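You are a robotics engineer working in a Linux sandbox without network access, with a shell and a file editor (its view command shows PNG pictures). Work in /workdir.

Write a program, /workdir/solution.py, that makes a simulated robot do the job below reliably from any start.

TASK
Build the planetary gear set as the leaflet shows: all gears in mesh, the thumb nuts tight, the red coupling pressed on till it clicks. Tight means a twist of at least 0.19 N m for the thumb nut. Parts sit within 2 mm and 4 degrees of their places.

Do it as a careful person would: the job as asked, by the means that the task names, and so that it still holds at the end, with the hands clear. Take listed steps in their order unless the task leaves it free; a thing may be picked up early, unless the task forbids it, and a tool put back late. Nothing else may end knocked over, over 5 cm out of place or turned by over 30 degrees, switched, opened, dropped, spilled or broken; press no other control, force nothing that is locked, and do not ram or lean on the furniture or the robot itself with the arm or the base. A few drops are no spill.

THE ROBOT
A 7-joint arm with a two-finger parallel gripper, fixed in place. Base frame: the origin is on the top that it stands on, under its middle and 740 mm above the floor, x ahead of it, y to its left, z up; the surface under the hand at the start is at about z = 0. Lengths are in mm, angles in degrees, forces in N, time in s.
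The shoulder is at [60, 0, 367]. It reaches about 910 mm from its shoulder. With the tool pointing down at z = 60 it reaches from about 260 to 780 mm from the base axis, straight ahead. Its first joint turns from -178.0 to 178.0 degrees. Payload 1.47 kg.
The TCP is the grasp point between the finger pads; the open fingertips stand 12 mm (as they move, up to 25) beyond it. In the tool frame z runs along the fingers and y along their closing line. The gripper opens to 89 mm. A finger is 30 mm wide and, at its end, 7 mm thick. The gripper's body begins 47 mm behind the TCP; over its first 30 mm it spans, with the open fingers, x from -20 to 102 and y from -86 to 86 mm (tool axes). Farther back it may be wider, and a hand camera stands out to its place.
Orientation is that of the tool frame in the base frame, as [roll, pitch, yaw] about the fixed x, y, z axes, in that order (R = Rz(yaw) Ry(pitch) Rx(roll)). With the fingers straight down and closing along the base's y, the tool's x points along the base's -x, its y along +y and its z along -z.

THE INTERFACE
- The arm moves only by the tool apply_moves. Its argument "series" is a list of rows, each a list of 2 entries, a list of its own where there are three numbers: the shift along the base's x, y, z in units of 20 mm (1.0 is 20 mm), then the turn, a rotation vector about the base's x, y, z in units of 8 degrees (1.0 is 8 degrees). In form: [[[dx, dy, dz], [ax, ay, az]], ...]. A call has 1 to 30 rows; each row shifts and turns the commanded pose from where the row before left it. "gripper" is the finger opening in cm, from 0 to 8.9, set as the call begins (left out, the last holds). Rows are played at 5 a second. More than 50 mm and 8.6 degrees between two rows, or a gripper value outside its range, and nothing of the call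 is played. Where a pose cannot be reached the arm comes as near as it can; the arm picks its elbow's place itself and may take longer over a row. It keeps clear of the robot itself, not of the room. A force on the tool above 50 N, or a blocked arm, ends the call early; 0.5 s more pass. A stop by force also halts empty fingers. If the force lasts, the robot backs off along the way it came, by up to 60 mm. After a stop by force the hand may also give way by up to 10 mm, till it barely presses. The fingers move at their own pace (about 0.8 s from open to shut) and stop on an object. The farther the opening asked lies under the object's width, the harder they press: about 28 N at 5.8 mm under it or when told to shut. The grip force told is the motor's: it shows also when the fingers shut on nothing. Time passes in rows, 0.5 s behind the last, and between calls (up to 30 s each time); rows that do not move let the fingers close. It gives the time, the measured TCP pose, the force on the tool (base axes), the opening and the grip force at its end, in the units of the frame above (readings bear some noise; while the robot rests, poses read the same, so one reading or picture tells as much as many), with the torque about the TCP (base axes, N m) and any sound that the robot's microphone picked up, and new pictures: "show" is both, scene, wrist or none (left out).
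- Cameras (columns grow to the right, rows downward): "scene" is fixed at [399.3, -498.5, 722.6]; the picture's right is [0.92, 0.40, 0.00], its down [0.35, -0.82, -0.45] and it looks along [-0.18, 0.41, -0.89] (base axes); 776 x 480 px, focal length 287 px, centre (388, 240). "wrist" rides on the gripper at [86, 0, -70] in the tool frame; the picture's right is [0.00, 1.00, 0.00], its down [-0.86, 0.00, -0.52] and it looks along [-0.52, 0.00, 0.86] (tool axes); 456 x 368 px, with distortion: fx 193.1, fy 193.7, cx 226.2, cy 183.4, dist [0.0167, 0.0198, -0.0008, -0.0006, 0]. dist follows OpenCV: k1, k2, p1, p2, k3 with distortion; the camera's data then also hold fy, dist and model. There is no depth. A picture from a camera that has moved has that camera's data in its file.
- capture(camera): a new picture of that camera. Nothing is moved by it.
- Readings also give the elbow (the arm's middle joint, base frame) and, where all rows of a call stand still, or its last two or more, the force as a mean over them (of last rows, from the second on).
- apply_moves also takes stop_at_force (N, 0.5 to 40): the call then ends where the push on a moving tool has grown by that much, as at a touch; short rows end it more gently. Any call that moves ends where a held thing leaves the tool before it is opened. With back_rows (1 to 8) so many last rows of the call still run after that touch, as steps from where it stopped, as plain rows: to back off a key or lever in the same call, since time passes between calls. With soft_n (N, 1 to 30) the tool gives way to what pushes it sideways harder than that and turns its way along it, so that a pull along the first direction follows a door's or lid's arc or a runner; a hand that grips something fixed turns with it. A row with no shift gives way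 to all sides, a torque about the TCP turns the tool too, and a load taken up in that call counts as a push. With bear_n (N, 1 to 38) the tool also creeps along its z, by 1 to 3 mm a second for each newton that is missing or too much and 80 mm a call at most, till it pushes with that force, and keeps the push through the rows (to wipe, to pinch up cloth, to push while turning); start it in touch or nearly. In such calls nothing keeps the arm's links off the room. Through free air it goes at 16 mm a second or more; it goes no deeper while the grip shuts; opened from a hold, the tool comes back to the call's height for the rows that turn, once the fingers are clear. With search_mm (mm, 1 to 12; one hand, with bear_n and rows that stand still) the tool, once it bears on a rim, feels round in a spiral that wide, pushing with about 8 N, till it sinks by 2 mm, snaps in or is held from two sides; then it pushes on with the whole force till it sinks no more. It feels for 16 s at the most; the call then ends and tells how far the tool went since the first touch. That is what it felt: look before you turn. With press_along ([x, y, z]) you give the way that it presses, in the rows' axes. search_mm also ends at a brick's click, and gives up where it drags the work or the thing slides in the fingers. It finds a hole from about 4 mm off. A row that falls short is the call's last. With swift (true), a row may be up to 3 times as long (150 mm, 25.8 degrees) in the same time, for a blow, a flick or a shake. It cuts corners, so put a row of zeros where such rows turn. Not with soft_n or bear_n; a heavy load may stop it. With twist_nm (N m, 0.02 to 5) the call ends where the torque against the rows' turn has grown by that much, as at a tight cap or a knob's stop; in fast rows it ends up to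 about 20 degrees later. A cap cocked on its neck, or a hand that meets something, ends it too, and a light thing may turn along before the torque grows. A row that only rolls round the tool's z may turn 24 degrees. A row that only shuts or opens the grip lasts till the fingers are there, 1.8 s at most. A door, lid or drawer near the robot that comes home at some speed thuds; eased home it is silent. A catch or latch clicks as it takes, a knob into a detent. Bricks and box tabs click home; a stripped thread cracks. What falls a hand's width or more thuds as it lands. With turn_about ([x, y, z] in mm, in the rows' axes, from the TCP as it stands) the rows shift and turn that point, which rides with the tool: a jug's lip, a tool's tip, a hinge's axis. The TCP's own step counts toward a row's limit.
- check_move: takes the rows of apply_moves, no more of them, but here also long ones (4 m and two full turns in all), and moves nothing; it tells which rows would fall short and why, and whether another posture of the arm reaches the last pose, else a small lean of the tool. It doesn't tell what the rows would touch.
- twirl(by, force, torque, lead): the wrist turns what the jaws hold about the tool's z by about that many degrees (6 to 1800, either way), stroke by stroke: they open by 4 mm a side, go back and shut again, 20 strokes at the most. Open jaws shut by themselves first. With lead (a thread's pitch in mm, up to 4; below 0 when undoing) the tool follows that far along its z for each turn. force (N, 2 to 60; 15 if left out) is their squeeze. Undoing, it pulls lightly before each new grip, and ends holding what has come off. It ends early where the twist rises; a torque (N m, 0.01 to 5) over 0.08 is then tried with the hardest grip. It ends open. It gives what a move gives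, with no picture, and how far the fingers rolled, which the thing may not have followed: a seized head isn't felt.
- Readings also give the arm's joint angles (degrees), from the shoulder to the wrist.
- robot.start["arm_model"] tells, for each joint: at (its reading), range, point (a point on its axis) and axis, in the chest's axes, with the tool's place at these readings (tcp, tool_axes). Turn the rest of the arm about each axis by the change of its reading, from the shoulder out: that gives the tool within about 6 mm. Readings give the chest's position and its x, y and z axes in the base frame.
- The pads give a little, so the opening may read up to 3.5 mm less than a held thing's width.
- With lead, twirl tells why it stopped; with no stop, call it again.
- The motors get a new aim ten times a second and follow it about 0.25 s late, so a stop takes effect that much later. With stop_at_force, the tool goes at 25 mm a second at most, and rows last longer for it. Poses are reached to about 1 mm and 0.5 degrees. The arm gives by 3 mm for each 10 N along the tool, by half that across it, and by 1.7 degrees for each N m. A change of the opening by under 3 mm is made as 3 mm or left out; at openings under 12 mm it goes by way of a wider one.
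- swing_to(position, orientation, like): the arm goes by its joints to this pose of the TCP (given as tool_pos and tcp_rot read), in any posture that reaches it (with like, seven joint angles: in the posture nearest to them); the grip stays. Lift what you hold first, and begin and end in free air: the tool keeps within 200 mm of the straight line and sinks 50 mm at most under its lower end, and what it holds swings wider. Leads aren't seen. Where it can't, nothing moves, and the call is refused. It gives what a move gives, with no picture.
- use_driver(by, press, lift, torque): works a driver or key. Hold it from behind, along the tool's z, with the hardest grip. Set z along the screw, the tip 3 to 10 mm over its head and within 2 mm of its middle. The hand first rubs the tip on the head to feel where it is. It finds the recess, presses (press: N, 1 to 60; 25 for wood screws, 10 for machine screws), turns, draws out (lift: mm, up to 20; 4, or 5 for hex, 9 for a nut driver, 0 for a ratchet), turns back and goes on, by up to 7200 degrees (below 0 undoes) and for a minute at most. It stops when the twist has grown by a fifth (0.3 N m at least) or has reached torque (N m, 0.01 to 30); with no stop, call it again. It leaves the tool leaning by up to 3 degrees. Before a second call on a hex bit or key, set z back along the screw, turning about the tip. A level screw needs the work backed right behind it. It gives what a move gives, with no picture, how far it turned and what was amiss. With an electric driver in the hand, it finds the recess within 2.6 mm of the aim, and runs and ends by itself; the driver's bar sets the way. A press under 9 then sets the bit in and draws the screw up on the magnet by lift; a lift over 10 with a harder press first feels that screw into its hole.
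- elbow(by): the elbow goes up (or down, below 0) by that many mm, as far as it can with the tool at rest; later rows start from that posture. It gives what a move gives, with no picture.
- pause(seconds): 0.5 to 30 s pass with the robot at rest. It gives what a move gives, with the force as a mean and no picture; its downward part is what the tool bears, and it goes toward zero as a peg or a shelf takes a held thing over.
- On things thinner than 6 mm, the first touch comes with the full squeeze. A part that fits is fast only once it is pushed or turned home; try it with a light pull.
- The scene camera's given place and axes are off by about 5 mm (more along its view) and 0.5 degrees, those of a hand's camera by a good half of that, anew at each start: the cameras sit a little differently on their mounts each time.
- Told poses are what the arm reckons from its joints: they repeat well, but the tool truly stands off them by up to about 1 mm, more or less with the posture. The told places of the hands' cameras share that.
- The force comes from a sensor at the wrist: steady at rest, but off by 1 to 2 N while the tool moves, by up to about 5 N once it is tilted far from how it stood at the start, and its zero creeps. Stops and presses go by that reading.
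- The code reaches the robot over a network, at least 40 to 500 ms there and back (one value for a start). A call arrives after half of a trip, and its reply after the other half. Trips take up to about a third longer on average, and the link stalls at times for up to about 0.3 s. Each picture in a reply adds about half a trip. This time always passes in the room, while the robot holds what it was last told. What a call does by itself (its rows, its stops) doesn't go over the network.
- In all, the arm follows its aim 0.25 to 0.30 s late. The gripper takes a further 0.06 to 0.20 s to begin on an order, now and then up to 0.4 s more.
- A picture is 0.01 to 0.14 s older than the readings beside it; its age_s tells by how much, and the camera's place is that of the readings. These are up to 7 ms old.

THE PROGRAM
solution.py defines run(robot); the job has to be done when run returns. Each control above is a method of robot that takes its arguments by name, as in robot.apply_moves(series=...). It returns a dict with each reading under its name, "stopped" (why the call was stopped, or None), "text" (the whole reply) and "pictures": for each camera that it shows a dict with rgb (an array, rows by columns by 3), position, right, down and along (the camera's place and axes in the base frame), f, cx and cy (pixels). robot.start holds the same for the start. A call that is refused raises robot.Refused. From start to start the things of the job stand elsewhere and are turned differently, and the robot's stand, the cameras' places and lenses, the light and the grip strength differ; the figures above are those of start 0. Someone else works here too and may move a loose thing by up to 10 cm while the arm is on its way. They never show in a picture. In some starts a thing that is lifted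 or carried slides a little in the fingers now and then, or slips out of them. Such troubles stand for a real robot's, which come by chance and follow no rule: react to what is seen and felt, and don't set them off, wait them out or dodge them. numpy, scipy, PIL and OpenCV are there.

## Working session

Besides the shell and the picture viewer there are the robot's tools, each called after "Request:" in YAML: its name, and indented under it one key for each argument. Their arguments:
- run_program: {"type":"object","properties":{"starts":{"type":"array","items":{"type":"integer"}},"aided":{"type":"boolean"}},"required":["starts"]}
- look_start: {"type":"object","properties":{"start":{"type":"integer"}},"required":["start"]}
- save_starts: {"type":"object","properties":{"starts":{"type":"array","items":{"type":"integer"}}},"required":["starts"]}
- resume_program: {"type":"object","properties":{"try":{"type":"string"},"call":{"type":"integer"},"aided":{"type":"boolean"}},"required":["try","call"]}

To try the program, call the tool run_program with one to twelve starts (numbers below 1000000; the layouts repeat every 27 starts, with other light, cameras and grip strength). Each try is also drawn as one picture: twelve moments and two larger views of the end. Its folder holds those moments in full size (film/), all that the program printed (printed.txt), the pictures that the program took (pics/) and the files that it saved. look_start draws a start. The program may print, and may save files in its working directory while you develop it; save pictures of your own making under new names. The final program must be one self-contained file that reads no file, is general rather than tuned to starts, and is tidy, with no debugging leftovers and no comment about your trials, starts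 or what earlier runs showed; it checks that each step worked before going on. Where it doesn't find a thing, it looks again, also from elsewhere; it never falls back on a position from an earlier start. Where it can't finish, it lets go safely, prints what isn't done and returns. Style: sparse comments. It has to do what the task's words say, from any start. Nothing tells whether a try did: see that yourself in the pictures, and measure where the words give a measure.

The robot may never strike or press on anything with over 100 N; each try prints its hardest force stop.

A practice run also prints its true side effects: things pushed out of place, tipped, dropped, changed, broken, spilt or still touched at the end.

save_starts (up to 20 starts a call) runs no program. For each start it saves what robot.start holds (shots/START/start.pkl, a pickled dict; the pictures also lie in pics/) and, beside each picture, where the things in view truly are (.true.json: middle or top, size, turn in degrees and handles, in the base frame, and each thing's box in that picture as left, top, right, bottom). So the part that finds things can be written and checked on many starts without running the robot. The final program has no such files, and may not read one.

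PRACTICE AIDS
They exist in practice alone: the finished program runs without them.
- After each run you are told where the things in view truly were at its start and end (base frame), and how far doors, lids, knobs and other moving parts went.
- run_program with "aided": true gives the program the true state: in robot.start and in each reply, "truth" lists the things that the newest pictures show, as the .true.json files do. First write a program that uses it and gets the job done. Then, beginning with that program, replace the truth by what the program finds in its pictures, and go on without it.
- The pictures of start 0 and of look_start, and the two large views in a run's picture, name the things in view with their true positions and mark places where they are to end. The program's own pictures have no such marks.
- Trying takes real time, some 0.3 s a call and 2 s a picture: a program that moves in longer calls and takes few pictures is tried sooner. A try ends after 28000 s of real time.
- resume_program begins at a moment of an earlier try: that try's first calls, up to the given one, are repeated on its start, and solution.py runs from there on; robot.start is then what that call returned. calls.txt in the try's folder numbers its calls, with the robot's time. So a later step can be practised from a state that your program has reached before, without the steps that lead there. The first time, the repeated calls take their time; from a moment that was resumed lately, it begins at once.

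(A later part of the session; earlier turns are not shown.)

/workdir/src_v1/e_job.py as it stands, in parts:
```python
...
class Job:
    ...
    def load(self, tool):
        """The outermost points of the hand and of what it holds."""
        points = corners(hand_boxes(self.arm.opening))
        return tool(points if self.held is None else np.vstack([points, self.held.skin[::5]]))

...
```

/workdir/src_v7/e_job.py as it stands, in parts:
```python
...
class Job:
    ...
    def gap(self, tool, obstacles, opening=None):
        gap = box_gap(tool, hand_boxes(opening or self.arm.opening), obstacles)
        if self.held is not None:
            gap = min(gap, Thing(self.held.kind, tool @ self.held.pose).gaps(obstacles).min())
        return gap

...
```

```bash
cd /workdir && cat > dev/calls.py <<'E'
import pickle,sys
l=pickle.load(open(f'runs/{sys.argv[1]}/log.pkl','rb'))
for i in range(int(sys.argv[2]),int(sys.argv[3])):
    m,k,d=l[i]
    extra=[x for x in d.get('text','').split('\n') if 'reach' in x and 'every row' not in x]
    print(i,m[:5],{a[:6]:(b if a!='series' else len(b)) for a,b in k.items() if a not in('position','orientation','like')},d.get('clock',''),d.get('tool_pos',''),[round(x) for x in d.get('tcp_rot',[])],[round(x) for x in d.get('joint angles',[])],(d.get('stopped') or '')[:60],d.get('heard',''),str(extra)[:150] if extra else '',d.get('refused','')[:150])
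E
python3 dev/calls.py 020_start68 299 326; awk '$1>=290 && $1<=326' runs/020_start68/notes.txt | cut -c1-160; python3 dev/calls.py 020_start64 266 276;  grep RECOVER runs/020_start64/notes.txt
```

```text
299 apply {'series': 6, 'stop_a': 4} 505.3 [223.7, -157.4, 33.8] [180, 0, -86] [-60, 21, 30, 168, 59, -12, -4]    
300 apply {'series': 1, 'grippe': 0.0} 506.5 [223.6, -157.3, 33.9] [180, 0, -86] [-60, 21, 30, 168, 59, -12, -4]    
301 apply {'series': 4} 508.4 [223.8, -157.2, 78.9] [180, 0, -86] [-87, 23, 58, 155, 122, -23, -70]    
302 apply {'series': 23} 513.3 [430.9, -103.8, 118.2] [180, 0, 46] [-72, 95, 92, 123, 87, -94, -175]   ['out of reach, approached as far as the arm can: row 19 (row 19: joint 6, 7 at its end (1 is at the shoulder); short by 13.0 mm and 7.0 degrees)'] 
303 apply {'series': 13, 'stop_a': 8} 514.1 [430.7, -103.7, 117.9] [180, 0, 46] [-72, 92, 90, 123, 88, -92, -175]   ['out of reach, approached as far as the arm can: row 1 (row 1: joint 7 at its end (1 is at the shoulder); short by 5.0 mm and 2.0 degrees)'] 
304 apply {'series': 4} 515.5 [430.5, -104.1, 163.3] [180, 0, 46] [-71, 88, 96, 122, 94, -94, -175]    
305 apply {'series': 9} 517.9 [479.7, -25.4, 330.7] [-180, 0, -3] [-54, 49, 88, 96, 131, -85, -138]    
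306 swing {}   [] []    it found no way there; nothing moved
307 elbow {'by': 150} 519.8 [480.1, -25.4, 330.4] [-180, 0, -3] [-18, 21, 20, 91, 173, -70, -174]   ['out of reach, approached as far as the arm can: row 1'] 
308 swing {}   [] []    it found no way there; nothing moved
309 elbow {'by': 150} 520.8 [479.8, -25.7, 329.9] [-180, 0, -3] [-18, 21, 20, 91, 173, -70, -174]   ['out of reach, approached as far as the arm can: row 1'] 
310 apply {'series': 1, 'show': 'wrist'} 521.6 [479.8, -25.7, 329.9] [-180, 0, -3] [-18, 21, 20, 91, 173, -70, -174]    
311 check {'series': 20}   [] []    
312 check {'series': 16}   [] []    
313 check {'series': 13}   [] []    
314 check {'series': 10}   [] []    
315 check {'series': 9}   [] []    
316 check {'series': 9}   [] []    
317 apply {'series': 8} 524.5 [576.9, -4.6, 101.6] [180, 1, -1] [-21, 63, 42, 73, 137, -61, -153]    
318 apply {'series': 10, 'stop_a': 8} 527.1 [577.3, -4.7, 55.4] [-180, 1, 0] [-20, 68, 41, 71, 134, -58, -153]    
319 apply {'series': 1, 'show': 'wrist'} 527.9 [577.1, -4.7, 55.4] [-180, 1, 0] [-20, 68, 41, 71, 134, -58, -153]    
320 apply {'series': 1, 'stop_a': 10} 528.8 [576.4, -6.4, 49.5] [-180, 4, -1] [-19, 72, 42, 64, 135, -63, -155]    
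321 apply {'series': 10, 'stop_a': 3} 531.2 [576.5, -5.9, 34.1] [-180, 4, -1] [-18, 75, 42, 62, 134, -63, -156] stopped in row 9: the force on the tool changed by as much a   
322 apply {'series': 1, 'grippe': 3.5200000000000005} 532.4 [576.5, -5.9, 34.1] [-180, 4, -1] [-18, 75, 42, 62, 134, -63, -156]    
323 apply {'series': 4} 533.8 [575.8, -5.1, 74.1] [-180, 4, -1] [-19, 70, 43, 65, 135, -66, -155]    
324 apply {'series': 9} 536.2 [479.6, -26.4, 330.1] [180, 0, -3] [-45, 31, 62, 92, 152, -74, -156]    
325 swing {} 541.2 [479.8, -25.9, 330.5] [180, 0, -4] [-2, -9, -1, 127, 0, 63, 0]    
292 t484 track True [460.32 -24.61  -0.21] -83.89
292 t484  match cover 0.63 err[ 0.3  1.4 -0.4] lean 0.0/0 dyaw 0.0
292 t484 ==== fit nut 0
295 t496  feel left -0.09 side [ 0.76 -0.2 ] F [-0.6 -0.2 -0.1] False
296 t497 sight nut 1.42 edge 0.64 moved [1.12 0.02 0.  ] err[-0.5  1.7 -0.3] lean 0.0/4
299 t505  feel left -0.08 side [0.09 0.48] F [-0.6 -0.3  0.1] False
300 t506 GRASP nut [ 224.48 -170.35    0.  ] tilt 0.0 cost 26.19 op 23.2 gf 27.7 off [-0.01  0.58  0.01] q [-60.  21.  30. 168.  59. -12.  -4.]
303 t514  feel left 61.72 side [-48.18 -37.2 ] F [-0.5 -0.1 -0.8] False
303 t514 RECOVER <run_path>.Trouble: the arm did not get through: out of reach
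307 t520   call elbow {'by': 150} [480.1 -25.4 330.4] | None | ['out of reach, approached as far as the arm can: row 1']
309 t521   call elbow {'by': 150} [479.8 -25.7 329.9] | None | ['out of reach, approached as far as the arm can: row 1']
310 t522 hold nut 0.51 [13.73 -0.27 34.14] err[-1.6 -0.2 -1.5] lean 0.8/4
318 t527  feel left 1.07 side [0.46 0.25] F [-0.5 -0.3 -0.6] False
319 t528 hold nut 0.6 [15.92 -1.04 33.26] err[-1.2  1.4 -0.5] lean 3.3/3
321 t531  feel left 7.73 side [-0.21 -0.18] F [-1.1 -0.1  0.5] True
323 t534 SETDOWN 0.0 [589.84  -5.02   0.  ]
323 t534 ==== fit nut 0
325 t541   call swing_to {} [479.8 -25.9 330.5] | None | []
266 apply {'series': 12, 'stop_a': 4} 464.2 [531.3, 424.4, 27.4] [180, -54, 133] [-5, 98, 69, 57, -27, 69, -102]    
267 apply {'series': 1, 'grippe': 0.0} 465.5 [531.4, 424.3, 27.4] [180, -54, 133] [-5, 98, 69, 57, -27, 69, -102]    
268 apply {'series': 4} 467.1 [531.1, 424.3, 73.3] [180, -54, 133] [-8, 93, 70, 64, -26, 69, -99]    
269 apply {'series': 15} 470.8 [368.5, 284.2, 329.7] [-180, 0, 43] [-71, 21, 120, 126, -20, 66, 16]    
270 swing {}   [] []    it found no way there; nothing moved
271 elbow {'by': 150} 472.0 [369.0, 284.3, 329.9] [180, 0, 43] [-78, 17, 125, 126, -16, 65, 13]   ['out of reach, approached as far as the arm can: row 1'] 
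272 swing {}   [] []    it found no way there; nothing moved
273 elbow {'by': 150} 473.3 [369.0, 284.4, 330.2] [180, 0, 43] [-92, 13, 137, 126, -10, 64, 8]   ['out of reach, approached as far as the arm can: row 1'] 
274 apply {'series': 1, 'show': 'wrist'} 474.2 [368.8, 284.5, 330.5] [180, 0, 43] [-91, 13, 137, 126, -10, 64, 8]    
275 apply {'series': 1} 475.1 [368.7, 284.4, 365.6] [180, 0, 43] [-90, 15, 137, 122, -11, 70, 9]    
30 t78 RECOVER <run_path>.Trouble: the ring is not where it was seen
437 t757 RECOVER <run_path>.Trouble: the spot for the sun is not bare
566 t911 RECOVER <run_path>.Trouble: the arm did not get through: out of reach
602 t952 RECOVER <run_path>.Trouble: the arm did not get through: out of reach
654 t1037 RECOVER <run_path>.Trouble: the sun is not where it was seen
```

```bash
cd /workdir && python3 - <<'E'
import pickle,glob,numpy as np
for f in sorted(glob.glob('runs/0[12][890]_start*/log.pkl')):
    l=pickle.load(open(f,'rb')); T=[t for m,k,d in l[:30] for t in d.get('truth') or []]
    c=[t for t in T if t['name']=='planet carrier'][0]; L=[t for t in T if t['name']=='leaflet']
    if not L: continue
    L=L[0]; a=np.radians(L['yaw']); n=np.array([-np.sin(a),np.cos(a)]); back=np.array(L['centre'][:2])@n+98
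    E=np.array([d['elbow'] for m,k,d in l if 'elbow' in d]); q=np.array([d['joint angles'] for m,k,d in l if 'elbow' in d]); gap=back-E[:,:2]@n
    print(f.split('/')[1],'back %.0f'%back,'min gap %.0f at z %.0f'%(gap.min(),E[gap.argmin(),2]),'low z %.0f'%E[:,2].min(),'flip calls',int((abs(q[:,4])>100).sum()),'refused',sum('refused' in d for m,k,d in l))
E
```

```text
010_start18 back 324 min gap 216 at z 588 low z 393 flip calls 0 refused 0
018_start0 back 450 min gap 307 at z 594 low z 406 flip calls 0 refused 0
018_start1 back 486 min gap 331 at z 515 low z 388 flip calls 0 refused 0
018_start10 back 380 min gap 274 at z 458 low z 320 flip calls 0 refused 2
018_start13 back 504 min gap 384 at z 541 low z 370 flip calls 0 refused 0
018_start14 back 528 min gap 234 at z 349 low z 314 flip calls 19 refused 0
018_start16 back 483 min gap 343 at z 601 low z 337 flip calls 0 refused 0
018_start2 back 456 min gap 352 at z 628 low z 384 flip calls 0 refused 0
018_start20 back 425 min gap 123 at z 353 low z 353 flip calls 3 refused 0
018_start22 back 521 min gap 288 at z 400 low z 389 flip calls 0 refused 0
018_start23 back 321 min gap 271 at z 630 low z 378 flip calls 0 refused 0
018_start25 back 423 min gap 333 at z 629 low z 384 flip calls 0 refused 0
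018_start7 back 503 min gap 334 at z 413 low z 384 flip calls 0 refused 0
019_start30 back 419 min gap 250 at z 571 low z 414 flip calls 0 refused 0
019_start33 back 454 min gap 175 at z 343 low z 297 flip calls 1 refused 0
019_start36 back 583 min gap 367 at z 500 low z 427 flip calls 0 refused 0
019_start38 back 470 min gap 320 at z 624 low z 389 flip calls 0 refused 0
019_start39 back 297 min gap 80 at z 380 low z 298 flip calls 8 refused 0
019_start40 back 504 min gap 393 at z 598 low z 365 flip calls 0 refused 0
019_start42 back 498 min gap 212 at z 450 low z 344 flip calls 85 refused 5
019_start44 back 363 min gap 83 at z 443 low z 371 flip calls 0 refused 2
019_start45 back 324 min gap 187 at z 383 low z 383 flip calls 0 refused 0
019_start46 back 396 min gap 134 at z 380 low z 304 flip calls 14 refused 2
019_start48 back 358 min gap 213 at z 551 low z 373 flip calls 0 refused 0
019_start53 back 522 min gap 294 at z 495 low z 319 flip calls 19 refused 4
020_start55 back 486 min gap 325 at z 568 low z 390 flip calls 0 refused 0
020_start56 back 456 min gap 335 at z 615 low z 385 flip calls 0 refused 0
020_start61 back 503 min gap 359 at z 415 low z 397 flip calls 0 refused 0
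020_start63 back 583 min gap 474 at z 560 low z 404 flip calls 0 refused 0
020_start64 back 380 min gap 252 at z 461 low z 266 flip calls 67 refused 10
020_start67 back 504 min gap 379 at z 541 low z 376 flip calls 0 refused 0
020_start68 back 528 min gap 257 at z 381 low z 345 flip calls 13 refused 2
020_start70 back 483 min gap 482 at z 665 low z 552 flip calls 0 refused 0
020_start74 back 425 min gap 131 at z 424 low z 332 flip calls 0 refused 0
020_start76 back 521 min gap 316 at z 473 low z 340 flip calls 13 refused 2
020_start78 back 266 min gap 238 at z 594 low z 327 flip calls 1 refused 0
020_start79 back 423 min gap 330 at z 629 low z 386 flip calls 0 refused 0
```

```bash
cd /workdir; ls; wc -l src/*.py; cat dev/build.sh
```

```text
dev
pics
runs
shots
solution.py
src
src_v1
src_v2
src_v3
src_v4
src_v5
src_v6
src_v7
start0
   317 src/a_geom.py
   515 src/b_vision.py
   147 src/c_arm.py
   483 src/d_plan.py
   673 src/e_job.py
  2135 total
#!/bin/bash
# dev/build.sh [final]
cd /workdir; cat src/a_geom.py src/b_vision.py src/c_arm.py src/d_plan.py src/e_job.py > solution.py
[ "$1" = final ] || cat dev/rec.py dev/aid.py >> solution.py
python3 -c "import solution"
```

```bash
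cd /workdir; cat src/a_geom.py src/c_arm.py
```

```text
"""Builds the planetary gear set in the leaflet's order. Units: mm, degrees, N."""
from dataclasses import dataclass, field
from functools import cache, cached_property
from itertools import product

import cv2
import numpy as np
from scipy.spatial.transform import Rotation

RANDOM = np.random.default_rng(0)
EYE3 = np.eye(3)
UP = EYE3[2]


class Trouble(Exception):
    """A step did not work out."""


class Slip(Trouble):
    """A part has left the fingers."""


# ---------------------------------------------------------------- geometry

def turn(vector):
    return Rotation.from_rotvec(np.radians(vector)).as_matrix()


def turn_between(a, b):
    return np.degrees(Rotation.from_matrix(b @ a.T).as_rotvec())


def spin(angle):
    return turn([0, 0, angle])


def wrap(angle, period=360.0):
    return (angle + period / 2) % period - period / 2


def bearing(v):
    return float(np.degrees(np.arctan2(v[1], v[0])))


def polar(radius, angle, z=0.0):
    a = np.radians(angle)
    return np.stack(np.broadcast_arrays(radius * np.cos(a), radius * np.sin(a), z), -1)


def unit(v):
    return v / (np.linalg.norm(v, axis=-1, keepdims=True) + 1e-12)


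def level_gap(a, b):
    return np.linalg.norm((np.asarray(a) - b)[..., :2], axis=-1)


def ramp(x, zero, one):
    return np.clip((x - zero) / (one - zero), 0, 1).astype(np.float32)


def grid(*axes):
    return np.stack(np.meshgrid(*axes, indexing="ij"), -1).reshape(-1, len(axes)).astype(float)


def disc(radius, step):
    ticks = np.arange(-(radius // step), radius // step + 1) * step
    points = grid(ticks, ticks, [0])
    return points[np.linalg.norm(points, axis=1) <= radius + 1e-6]


def tilting(axis):
    """The shortest turn from upright to an axis."""
    return spin(bearing(axis)) @ turn([0, np.degrees(np.arccos(np.clip(axis[2], -1, 1))), 0]) @ spin(-bearing(axis))


def spread(rows, count):
    return rows[np.linspace(0, len(rows) - 1, count).astype(int)]


@dataclass
class Pose:
    p: np.ndarray
    R: np.ndarray = field(default_factory=lambda: EYE3)

    def __call__(self, points):
        return np.asarray(points, float) @ self.R.T + self.p

    def __matmul__(self, other):
        return Pose(self(other.p), self.R @ other.R)

    def inverse(self):
        return Pose(-self.p @ self.R, self.R.T)

    def moved(self, shift=0.0, rotation=(0, 0, 0)):
        return Pose(self.p + shift, turn(rotation) @ self.R)

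    @property
    def axis(self):
        return self.R[:, 2]

    @property
    def yaw(self):
        return bearing(self.R[:, 1]) - 90

    @property
    def lean(self):
        return float(np.degrees(np.arccos(np.clip(self.R[2, 2], -1, 1))))


# ---------------------------------------------------------------- the parts

STEEL, DARK, GOLD, BRONZE, RED, BLUE, BENCH = range(7)
FLOOR_Z, SEAT_Z, POST_Z, STUD_Z = 14.0, 21.5, 47.0, 65.0
# The robot's own pedestal (radius) and the plate on it.
PEDESTAL = 110.0
PLATE = grid(np.linspace(-137, 137, 35), np.linspace(-128, 213, 43), [65, 82, 100])
PIN_SPOTS = polar(33.75, np.array([90.0, 210.0, 330.0]))
POST_SPOTS = polar(36.0, np.array([30.0, 150.0, 270.0]))
TEETH = {"ring": 42, "planet": 15, "sun": 12}


def circle(radius, z, at=(0, 0, 0)):
    """Edge samples: rows of point and tangent."""
    angles = np.linspace(0, 360, int(np.clip(radius * 3, 20, 72)), endpoint=False)
    return np.hstack([polar(radius, angles, z) + at, polar(1.0, angles + 90)])


def flanks(count, z, profile):
    """Edge samples on tooth flanks; the profile lists radius and half width."""
    profile = np.array(profile, float)
    one = np.c_[(profile[1:] + profile[:-1]) / 2, np.full(len(profile) - 1, z),
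                unit(np.diff(profile, axis=0)), np.zeros(len(profile) - 1)]
    tooth = np.vstack([one, one * [1, -1, 1, 1, -1, 1]]).reshape(-1, 3)
    return np.vstack([(tooth @ spin(360 * k / count).T).reshape(-1, 6) for k in range(count)])


def ridges(count, radius, *heights):
    """Edge samples along the tips of teeth."""
    points = np.vstack([polar(radius, np.arange(count) * 360 / count, z) for z in heights])
    return np.hstack([points, np.tile(UP, (len(points), 1))])


def rectangle(x, y, z, corner):
    """Edge samples on a rectangle, from its half sizes."""
    sides = [np.array([[a, along, z, 0, 1, 0] for along in np.linspace(corner - b, b - corner, b // 5)])
             for a, b in ((x, y), (y, x)) * 2]
    return np.vstack([(side.reshape(-1, 3) @ spin(90 * k).T).reshape(-1, 6) for k, side in enumerate(sides)])


class Shape:
    """Upright cylinders (x, y, radius, bottom, top, bore, colour, smooth), sharp edges,
    edges that show only from the side or below, and other shapes that stand in front."""

    def __init__(self, solids, edges, under=(), screens=()):
        self.solids = np.array(solids, float).reshape(-1, 8)
        self.edges, self.under, self.screens = np.vstack(edges), under, screens
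        self.radius = float((np.hypot(*self.solids[:, :2].T) + self.solids[:, 2]).max())
        self.height = float(self.solids[:, 4].max())

    def plus(self, other, pose):
        solids = other.solids.copy()
        solids[:, :2] = pose(solids[:, :3] * [1, 1, 0])[:, :2]
        solids[:, 3:5] += pose.p[2]
        edges = np.hstack([pose(other.edges[:, :3]), other.edges[:, 3:] @ pose.R.T])
        return Shape(np.vstack([self.solids, solids]), [self.edges, edges])

    def behind(self, other, pose):
        """This shape, partly hidden by another whose own edges do not count."""
        return Shape(self.solids, [self.edges], self.under, [*self.screens, (other, pose)])

    def cast(self, eye, rays):
        """First hit of each ray: how far along it, which solid, and the normal there."""
        x, y, radius, bottom, top, bore = self.solids.T[:6, :, None]
        ox, oy = eye[0] - x, eye[1] - y
        dx, dy, dz = rays.T
        dz = np.where(abs(dz) < 1e-9, 1e-9, dz)
        a, b = dx * dx + dy * dy + 1e-12, ox * dx + oy * dy

        def crossing(r):
            square_root = np.sqrt(np.maximum(b * b - a * (ox * ox + oy * oy - r * r), 0))
            return (-b - square_root) / a, (-b + square_root) / a

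        (near, far), (bore_near, bore_far) = crossing(radius), crossing(bore)
        low, high = (bottom - eye[2]) / dz, (top - eye[2]) / dz
        cap = np.minimum(low, high)
        enter, leave = np.maximum(near, cap), np.minimum(far, np.maximum(low, high))
        inside = (bore_near < enter) & (enter < bore_far)
        enter = np.where(inside, bore_far, enter)
        enter = np.where(enter < leave, enter, np.inf)
        which, each = enter.argmin(0), np.arange(len(rays))
        depth = enter[which, each]
        t = np.where(np.isfinite(depth), depth, 0)
        normal = unit(np.c_[ox[which, 0] + t * dx, oy[which, 0] + t * dy, 0 * t])
        on_cap = depth == cap[which, each]
        normal[on_cap] = -np.sign(dz[on_cap, None]) * UP
        normal[inside[which, each]] = 0
        return depth, which, normal

    def outline(self, eye):
        """The edges and flank contours that an eye (in the shape's frame) sees."""
        rows = [self.edges] + [edges for edges in self.under if eye[2] < edges[0, 2] + 0.45 * np.hypot(*eye[:2])]
        for x, y, radius, bottom, top, _, _, smooth in self.solids:
            away = eye[:2] - (x, y)
            if smooth and np.hypot(*away) > 1.5 * radius:
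                half = np.degrees(np.arccos(radius / np.hypot(*away)))
                steep = np.hypot(*away) / np.linalg.norm([*away, eye[2] - top])
                heights = np.linspace(bottom, top, int((top - bottom) * steep / 1.5) + 2)[1:-1]
                for side in (-half, half):
                    points = polar(radius, bearing(away) + side, heights) + (x, y, 0)
                    rows.append(np.hstack([points, np.tile(UP, (len(points), 1))]))
        rows = np.vstack(rows)
        rays = rows[:, :3] - eye
        depths = [self.cast(eye, rays)[0]]
        depths += [other.cast(pose.inverse()(eye), rays @ pose.R)[0] for other, pose in self.screens]
        return rows[np.min(depths, 0) > 1 - 0.8 / np.linalg.norm(rays, axis=1)]

    @cached_property
    def skin(self):
        """Points spread over the surface."""
        points = [self.edges[:, :3]]
        for x, y, radius, bottom, top, bore in self.solids[:, :6]:
            inner = bore if bore > 20 else 0
            rounds = [(radius, z) for z in np.linspace(bottom, top, int((top - bottom) / 4) + 2)]
            rounds += [(r, z) for r in np.arange(inner, radius, 6) for z in (bottom, top)]
            points += [polar(r, np.linspace(0, 360, int(np.clip(r * 3, 1, 90)), endpoint=False), z) + (x, y, 0)
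                       for r, z in rounds]
        return np.vstack(points)


def turned(steps, bore=0.0, edges=(), under=(), bevel=0.0):
    """A round part from its steps (radius, bottom, top, colour, smooth); its foot may have a bevel."""
    rims = [circle(r, max(z, bevel)) for r, bottom, top, _, smooth in steps if smooth for z in (bottom, top)]
    return Shape([(0, 0, r, max(bottom, bevel / 2), top, bore, colour, smooth)
                  for r, bottom, top, colour, smooth in steps], rims + list(edges), under)


PLANET_TOOTH = [(16.2, 1.9), (18.6, 1.6), (21, 0.5)]
SUN_TOOTH = [(12.4, 1.9), (14.8, 1.7), (17.2, 0.5)]
SHAPES = {
    "ring": turned([(64.8, 0, 14, DARK, 1)], 55.5, [flanks(42, 14, [(51, 3.0), (55, 0.9)])]),
    "bush": turned([(8.9, 0, 7.5, BRONZE, 1), (12, 7.5, 14.4, BRONZE, 1)], 6,
                   [circle(4.6, 13.5)], [circle(4.6, 0)], 1.2),
    "pin": turned([(4.6, 0, 9, STEEL, 0), (10, 9, 16.2, STEEL, 1), (6, 16.2, 48, STEEL, 1),
                   (4.4, 48, 50, STEEL, 0)], 0, [circle(4.2, 50)]),
    "planet": turned([(17.5, 0, 14, STEEL, 0), (11, 14, 24.6, STEEL, 1)], 7,
                     [circle(6, 23.8), flanks(15, 14, PLANET_TOOTH)],
                     [circle(6, 0), flanks(15, 0, PLANET_TOOTH), ridges(15, 21, 3, 7, 11)]),
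    "sun": turned([(4.5, 0, 10, STEEL, 1), (14.5, 10, 24, DARK, 0), (6, 24, 67.5, STEEL, 1),
                   (4.6, 67.5, 69, STEEL, 0)], 0, [flanks(12, 24, SUN_TOOTH)],
                  [flanks(12, 10, SUN_TOOTH), ridges(12, 17.3, 13, 17, 21)], 0.8),
    "cover": turned([(45.6, 0, 6, BLUE, 1), (15, 6, 17.6, BLUE, 1)], 7,
                    [circle(6.1, 16.8)] + [circle(6.4, 6, at) for at in PIN_SPOTS]
                    + [circle(3.5, 6, at) for at in POST_SPOTS]),
    "nut": turned([(7, 0, 13, GOLD, 1), (12.4, 13, 23.4, GOLD, 1)], 4, [circle(2.6, 22.5)], [circle(2.8, 0)], 0.8),
    "coupling": turned([(14, 0, 19.8, RED, 1), (7, 19.8, 25.5, RED, 0)], 0, [], [circle(6, 0)], 1),
    "carrier": Shape(
        [(0, 0, 72, 0, FLOOR_Z, 0, DARK, 0), (0, 0, 70, FLOOR_Z, SEAT_Z, 57, DARK, 0),
         (0, 0, 70, SEAT_Z, 25.5, 66.5, DARK, 0)]
        + [(*at[:2], 7.9, FLOOR_Z, POST_Z, 0, DARK, 1) for at in POST_SPOTS]
        + [(*at[:2], 3, POST_Z, STUD_Z, 0, STEEL, 0) for at in POST_SPOTS],
        [rectangle(72, 72, FLOOR_Z, 14), circle(9.05, FLOOR_Z), circle(57, SEAT_Z)]
        + [circle(4.87, FLOOR_Z, at) for at in PIN_SPOTS]
        + [circle(7.7, POST_Z, at) for at in POST_SPOTS]),
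    "rack": Shape([(x, 0, 19.5, 0, 14, 0, STEEL, 0) for x in range(-75, 76, 15)], [rectangle(95, 20, 14, 1)]),
}
COUNTS = {"ring": 1, "bush": 1, "pin": 3, "planet": 3, "sun": 1, "cover": 1, "nut": 3, "coupling": 1}
STEPS = [(kind, index) for kind, count in COUNTS.items() for index in range(count)]
# The turn after which a part looks the same.
PERIODS = {"ring": 360 / 42, "planet": 24.0, "sun": 30.0, "cover": 120.0, "carrier": 360.0}
# How a part can rest on the bench: the lean of its axis and the height of its foot's middle.
RESTS = {"ring": [(0, 0)], "cover": [(0, 0)], "bush": [(0, 0), (180, 15), (90, 12), (70, 8.5)],
         "pin": [(0, 0), (97, 11.5)], "planet": [(0, 0), (180, 25), (90, 21), (130, 24)],
         "sun": [(0, 0), (0, 5), (104, 22.3)], "nut": [(0, 0), (180, 24), (90, 12.5), (68, 6.5)],
         "coupling": [(0, 0), (180, 26), (90, 14)]}


@dataclass(eq=False)
class Thing:
    kind: str
    pose: Pose
    score: float = 0.0
    stray: bool = False

    @property
    def shape(self):
        return SHAPES[self.kind]

    @property
    def middle(self):
        return self.pose([0, 0, min(self.shape.height / 2, 25)])

    @property
    def upright(self):
        return self.pose.lean < 30

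    @property
    def lying(self):
        return 30 <= self.pose.lean < 160

    @property
    def skin(self):
        return self.pose(self.shape.skin)

    def gaps(self, points):
        """The distances of points from the cylinder around the part."""
        local, half = self.pose.inverse()(points), self.shape.height / 2
        beside = np.hypot(*local[:, :2].T) - np.hypot(*self.shape.skin[:, :2].T).max()
        return np.hypot(np.maximum(beside, 0), np.maximum(abs(local[:, 2] - half) - half, 0))

    def settled(self):
        """The part after it has tipped over its lowest point into the nearest rest."""
        lean, foot = min(RESTS[self.kind], key=lambda rest: abs(rest[0] - self.pose.lean))
        pivot = self.skin[self.skin[:, 2].argmin()]
        tipping = turn(polar(lean - self.pose.lean, bearing(self.pose.axis) + 90))
        pose = Pose(pivot, tipping) @ self.pose.moved(-pivot)
        return Thing(self.kind, Pose(pose.p * (1, 1, 0) + UP * foot, pose.R), 1.2)


# ---------------------------------------------------------------- the arm

FINGERS_DOWN = np.diag([1.0, -1.0, -1.0])
STILL = [[0, 0, 0], [0, 0, 0]]


def hand_pose(p, heading, tilt=0.0):
    """Fingers down, the camera toward the heading, the fingertips tilted toward it."""
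    return Pose(np.array(p, float), spin(heading) @ turn([0, -tilt, 0]) @ FINGERS_DOWN)


def heading_of(pose):
    return bearing(pose.R[:, 1]) + 90


def line(a, b, step=40.0, angle=8.0):
    shift, rotation = b.p - a.p, turn_between(a.R, b.R)
    count = int(max(np.linalg.norm(shift) / step, np.linalg.norm(rotation) / angle)) + 1
    return [a.moved(shift * k / count, rotation * k / count) for k in range(1, count + 1)]


class Arm:
    def __init__(self, robot):
        self.robot, self.mount, self.heard = robot, np.zeros(6), ""
        self.note(robot.start)
        model = robot.start["arm_model"]
        chest = Pose(np.array(robot.start["chest position"]), np.array(robot.start["chest axes"]).T)
        self.links = (chest(model["point"]), np.array(model["axis"]) @ chest.R.T, np.array(model["at"]))
        self.link_tool = Pose(chest(model["tcp"]), self.pose.R)
        self.limits = np.array(model["range"])
        self.shoulder = self.links[0][1]

    def note(self, reply):
        rotation = Rotation.from_euler("xyz", reply["tcp_rot"], degrees=True).as_matrix()
        self.pose = Pose(np.array(reply["tool_pos"], float), rotation)
        self.force, self.moment = np.array(reply["wrist_force"]), np.array(reply["moment"])
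        self.joints, self.opening = np.array(reply["joint angles"]), reply["opening"]
        self.stopped, self.reply = reply["stopped"], reply
        self.heard += str(reply.get("heard", ""))

    def call(self, name, **arguments):
        try:
            self.note(getattr(self.robot, name)(**arguments))
        except self.robot.Refused as refusal:
            raise Trouble(f"{name} was refused: {refusal}") from refusal

    def azimuth(self, p):
        return bearing(p - self.shoulder)

    def radius(self, p):
        return float(level_gap(p, self.shoulder))

    def spare_reach(self, pose):
        """How much farther the arm could stretch toward this pose."""
        wrist = pose.inverse()(self.shoulder) + (0, 0, 246.8)
        return 648.5 - float(np.hypot(wrist[2], np.hypot(*wrist[:2]) - 76))

    def plain_posture(self, pose):
        """Joint angles for a pose, with the elbow straight above the line to the hand."""
        azimuth = self.azimuth(pose.p)
        q = np.array([azimuth, 20, 0, 110, 0, 50, wrap(azimuth - heading_of(pose))])
        for _ in range(80):
            frame, points, axes = Pose(np.zeros(3)), [], []
            for point, axis, angle in zip(*self.links[:2], q - self.links[2]):
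                points.append(frame(point))
                axes.append(frame.R @ axis)
                rotation = turn(axis * angle)
                frame = frame @ Pose(point - rotation @ point, rotation)
            tool = frame @ self.link_tool
            error = np.r_[pose.p - tool.p, 300 * np.radians(turn_between(tool.R, pose.R))]
            if np.linalg.norm(error) < 0.1:
                break
            slopes = np.vstack([np.cross(axes, tool.p - points).T, 300 * np.array(axes).T])
            slopes[:, 2] = 0
            step = np.degrees(slopes.T @ np.linalg.solve(slopes @ slopes.T + 25 * np.eye(6), error))
            q = np.clip(q + step * min(1, 15 / abs(step).max()), *self.limits.T)
        return q

    def swing(self, pose):
        angles = Rotation.from_matrix(pose.R).as_euler("xyz", degrees=True)
        self.call("swing_to", position=pose.p.tolist(), orientation=angles.tolist(),
                  like=self.plain_posture(pose).tolist())

    def arc(self, a, b, step=45.0):
        """Poses from a to b that go round the base and keep the last joint in its range."""
        def parts(pose):
            azimuth, heading = self.azimuth(pose.p), heading_of(pose)
            return (np.array([self.radius(pose.p), azimuth, pose.p[2], wrap(heading - azimuth)]),
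                    spin(-heading) @ pose.R)

        (first, tilted), (last, tilt) = parts(a), parts(b)
        rotation = turn_between(tilted, tilt)

        def between(share):
            radius, azimuth, z, roll = first + (last - first) * share
            return Pose(polar(radius, azimuth, z) + self.shoulder * (1, 1, 0),
                        spin(azimuth + roll) @ turn(rotation * share) @ tilted)

        fine = [between(share) for share in np.linspace(0, 1, 9)]
        count = int(8 * max(max(np.linalg.norm(v.p - u.p) / step, np.linalg.norm(turn_between(u.R, v.R)) / 8.2)
                            for u, v in zip(fine, fine[1:]))) + 1
        return [between(k / count) for k in range(1, count + 1)]

    def rows(self, poses):
        return [[((b.p - a.p) / 20).tolist(), (turn_between(a.R, b.R) / 8).tolist()]
                for a, b in zip([self.pose] + poses, poses)]

    def can_follow(self, poses):
        rows = self.rows(poses[::-1][::len(poses) // 25 + 1][::-1])
        return "every row is in reach" in self.robot.check_move(series=rows)["text"]

    def follow(self, poses, **options):
        """Plays a path; tells whether it ran to its end."""
        rows = self.rows([pose for a, b in zip([self.pose] + poses, poses) for pose in line(a, b, 48, 8.4)])
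        for first in range(0, len(rows), 30):
            self.call("apply_moves", series=rows[first:first + 30], **options)
            if self.stopped:
                return False
        return True

    def move(self, pose, step=40.0, **options):
        return self.follow(line(self.pose, pose, step), **options)

    def settle(self, pose, within=0.5):
        for _ in range(3):
            there = (np.linalg.norm(pose.p - self.pose.p) < within
                     and np.linalg.norm(turn_between(self.pose.R, pose.R)) < 0.5)
            if there or not self.move(pose, stop_at_force=10):
                break

    def roll(self, angle, step=22.0, after=0, **options):
        """Turns the upright hand on the spot, after so many rows of rest."""
        count = int(abs(angle) / step) + 1
        row = [[0, 0, 0], [0, 0, angle / count / 8]]
        self.call("apply_moves", series=[STILL] * after + [row] * count, **options)

    def wait(self, rows=1, **options):
        self.call("apply_moves", series=[STILL] * rows, **options)

    def grip(self, opening):
        self.wait(gripper=float(np.clip(opening / 10, 0, 8.9)))

    def look(self):
        self.wait(show="wrist")
        return View(self.reply["pictures"]["wrist"], self.mount, self.pose, self.opening)
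```

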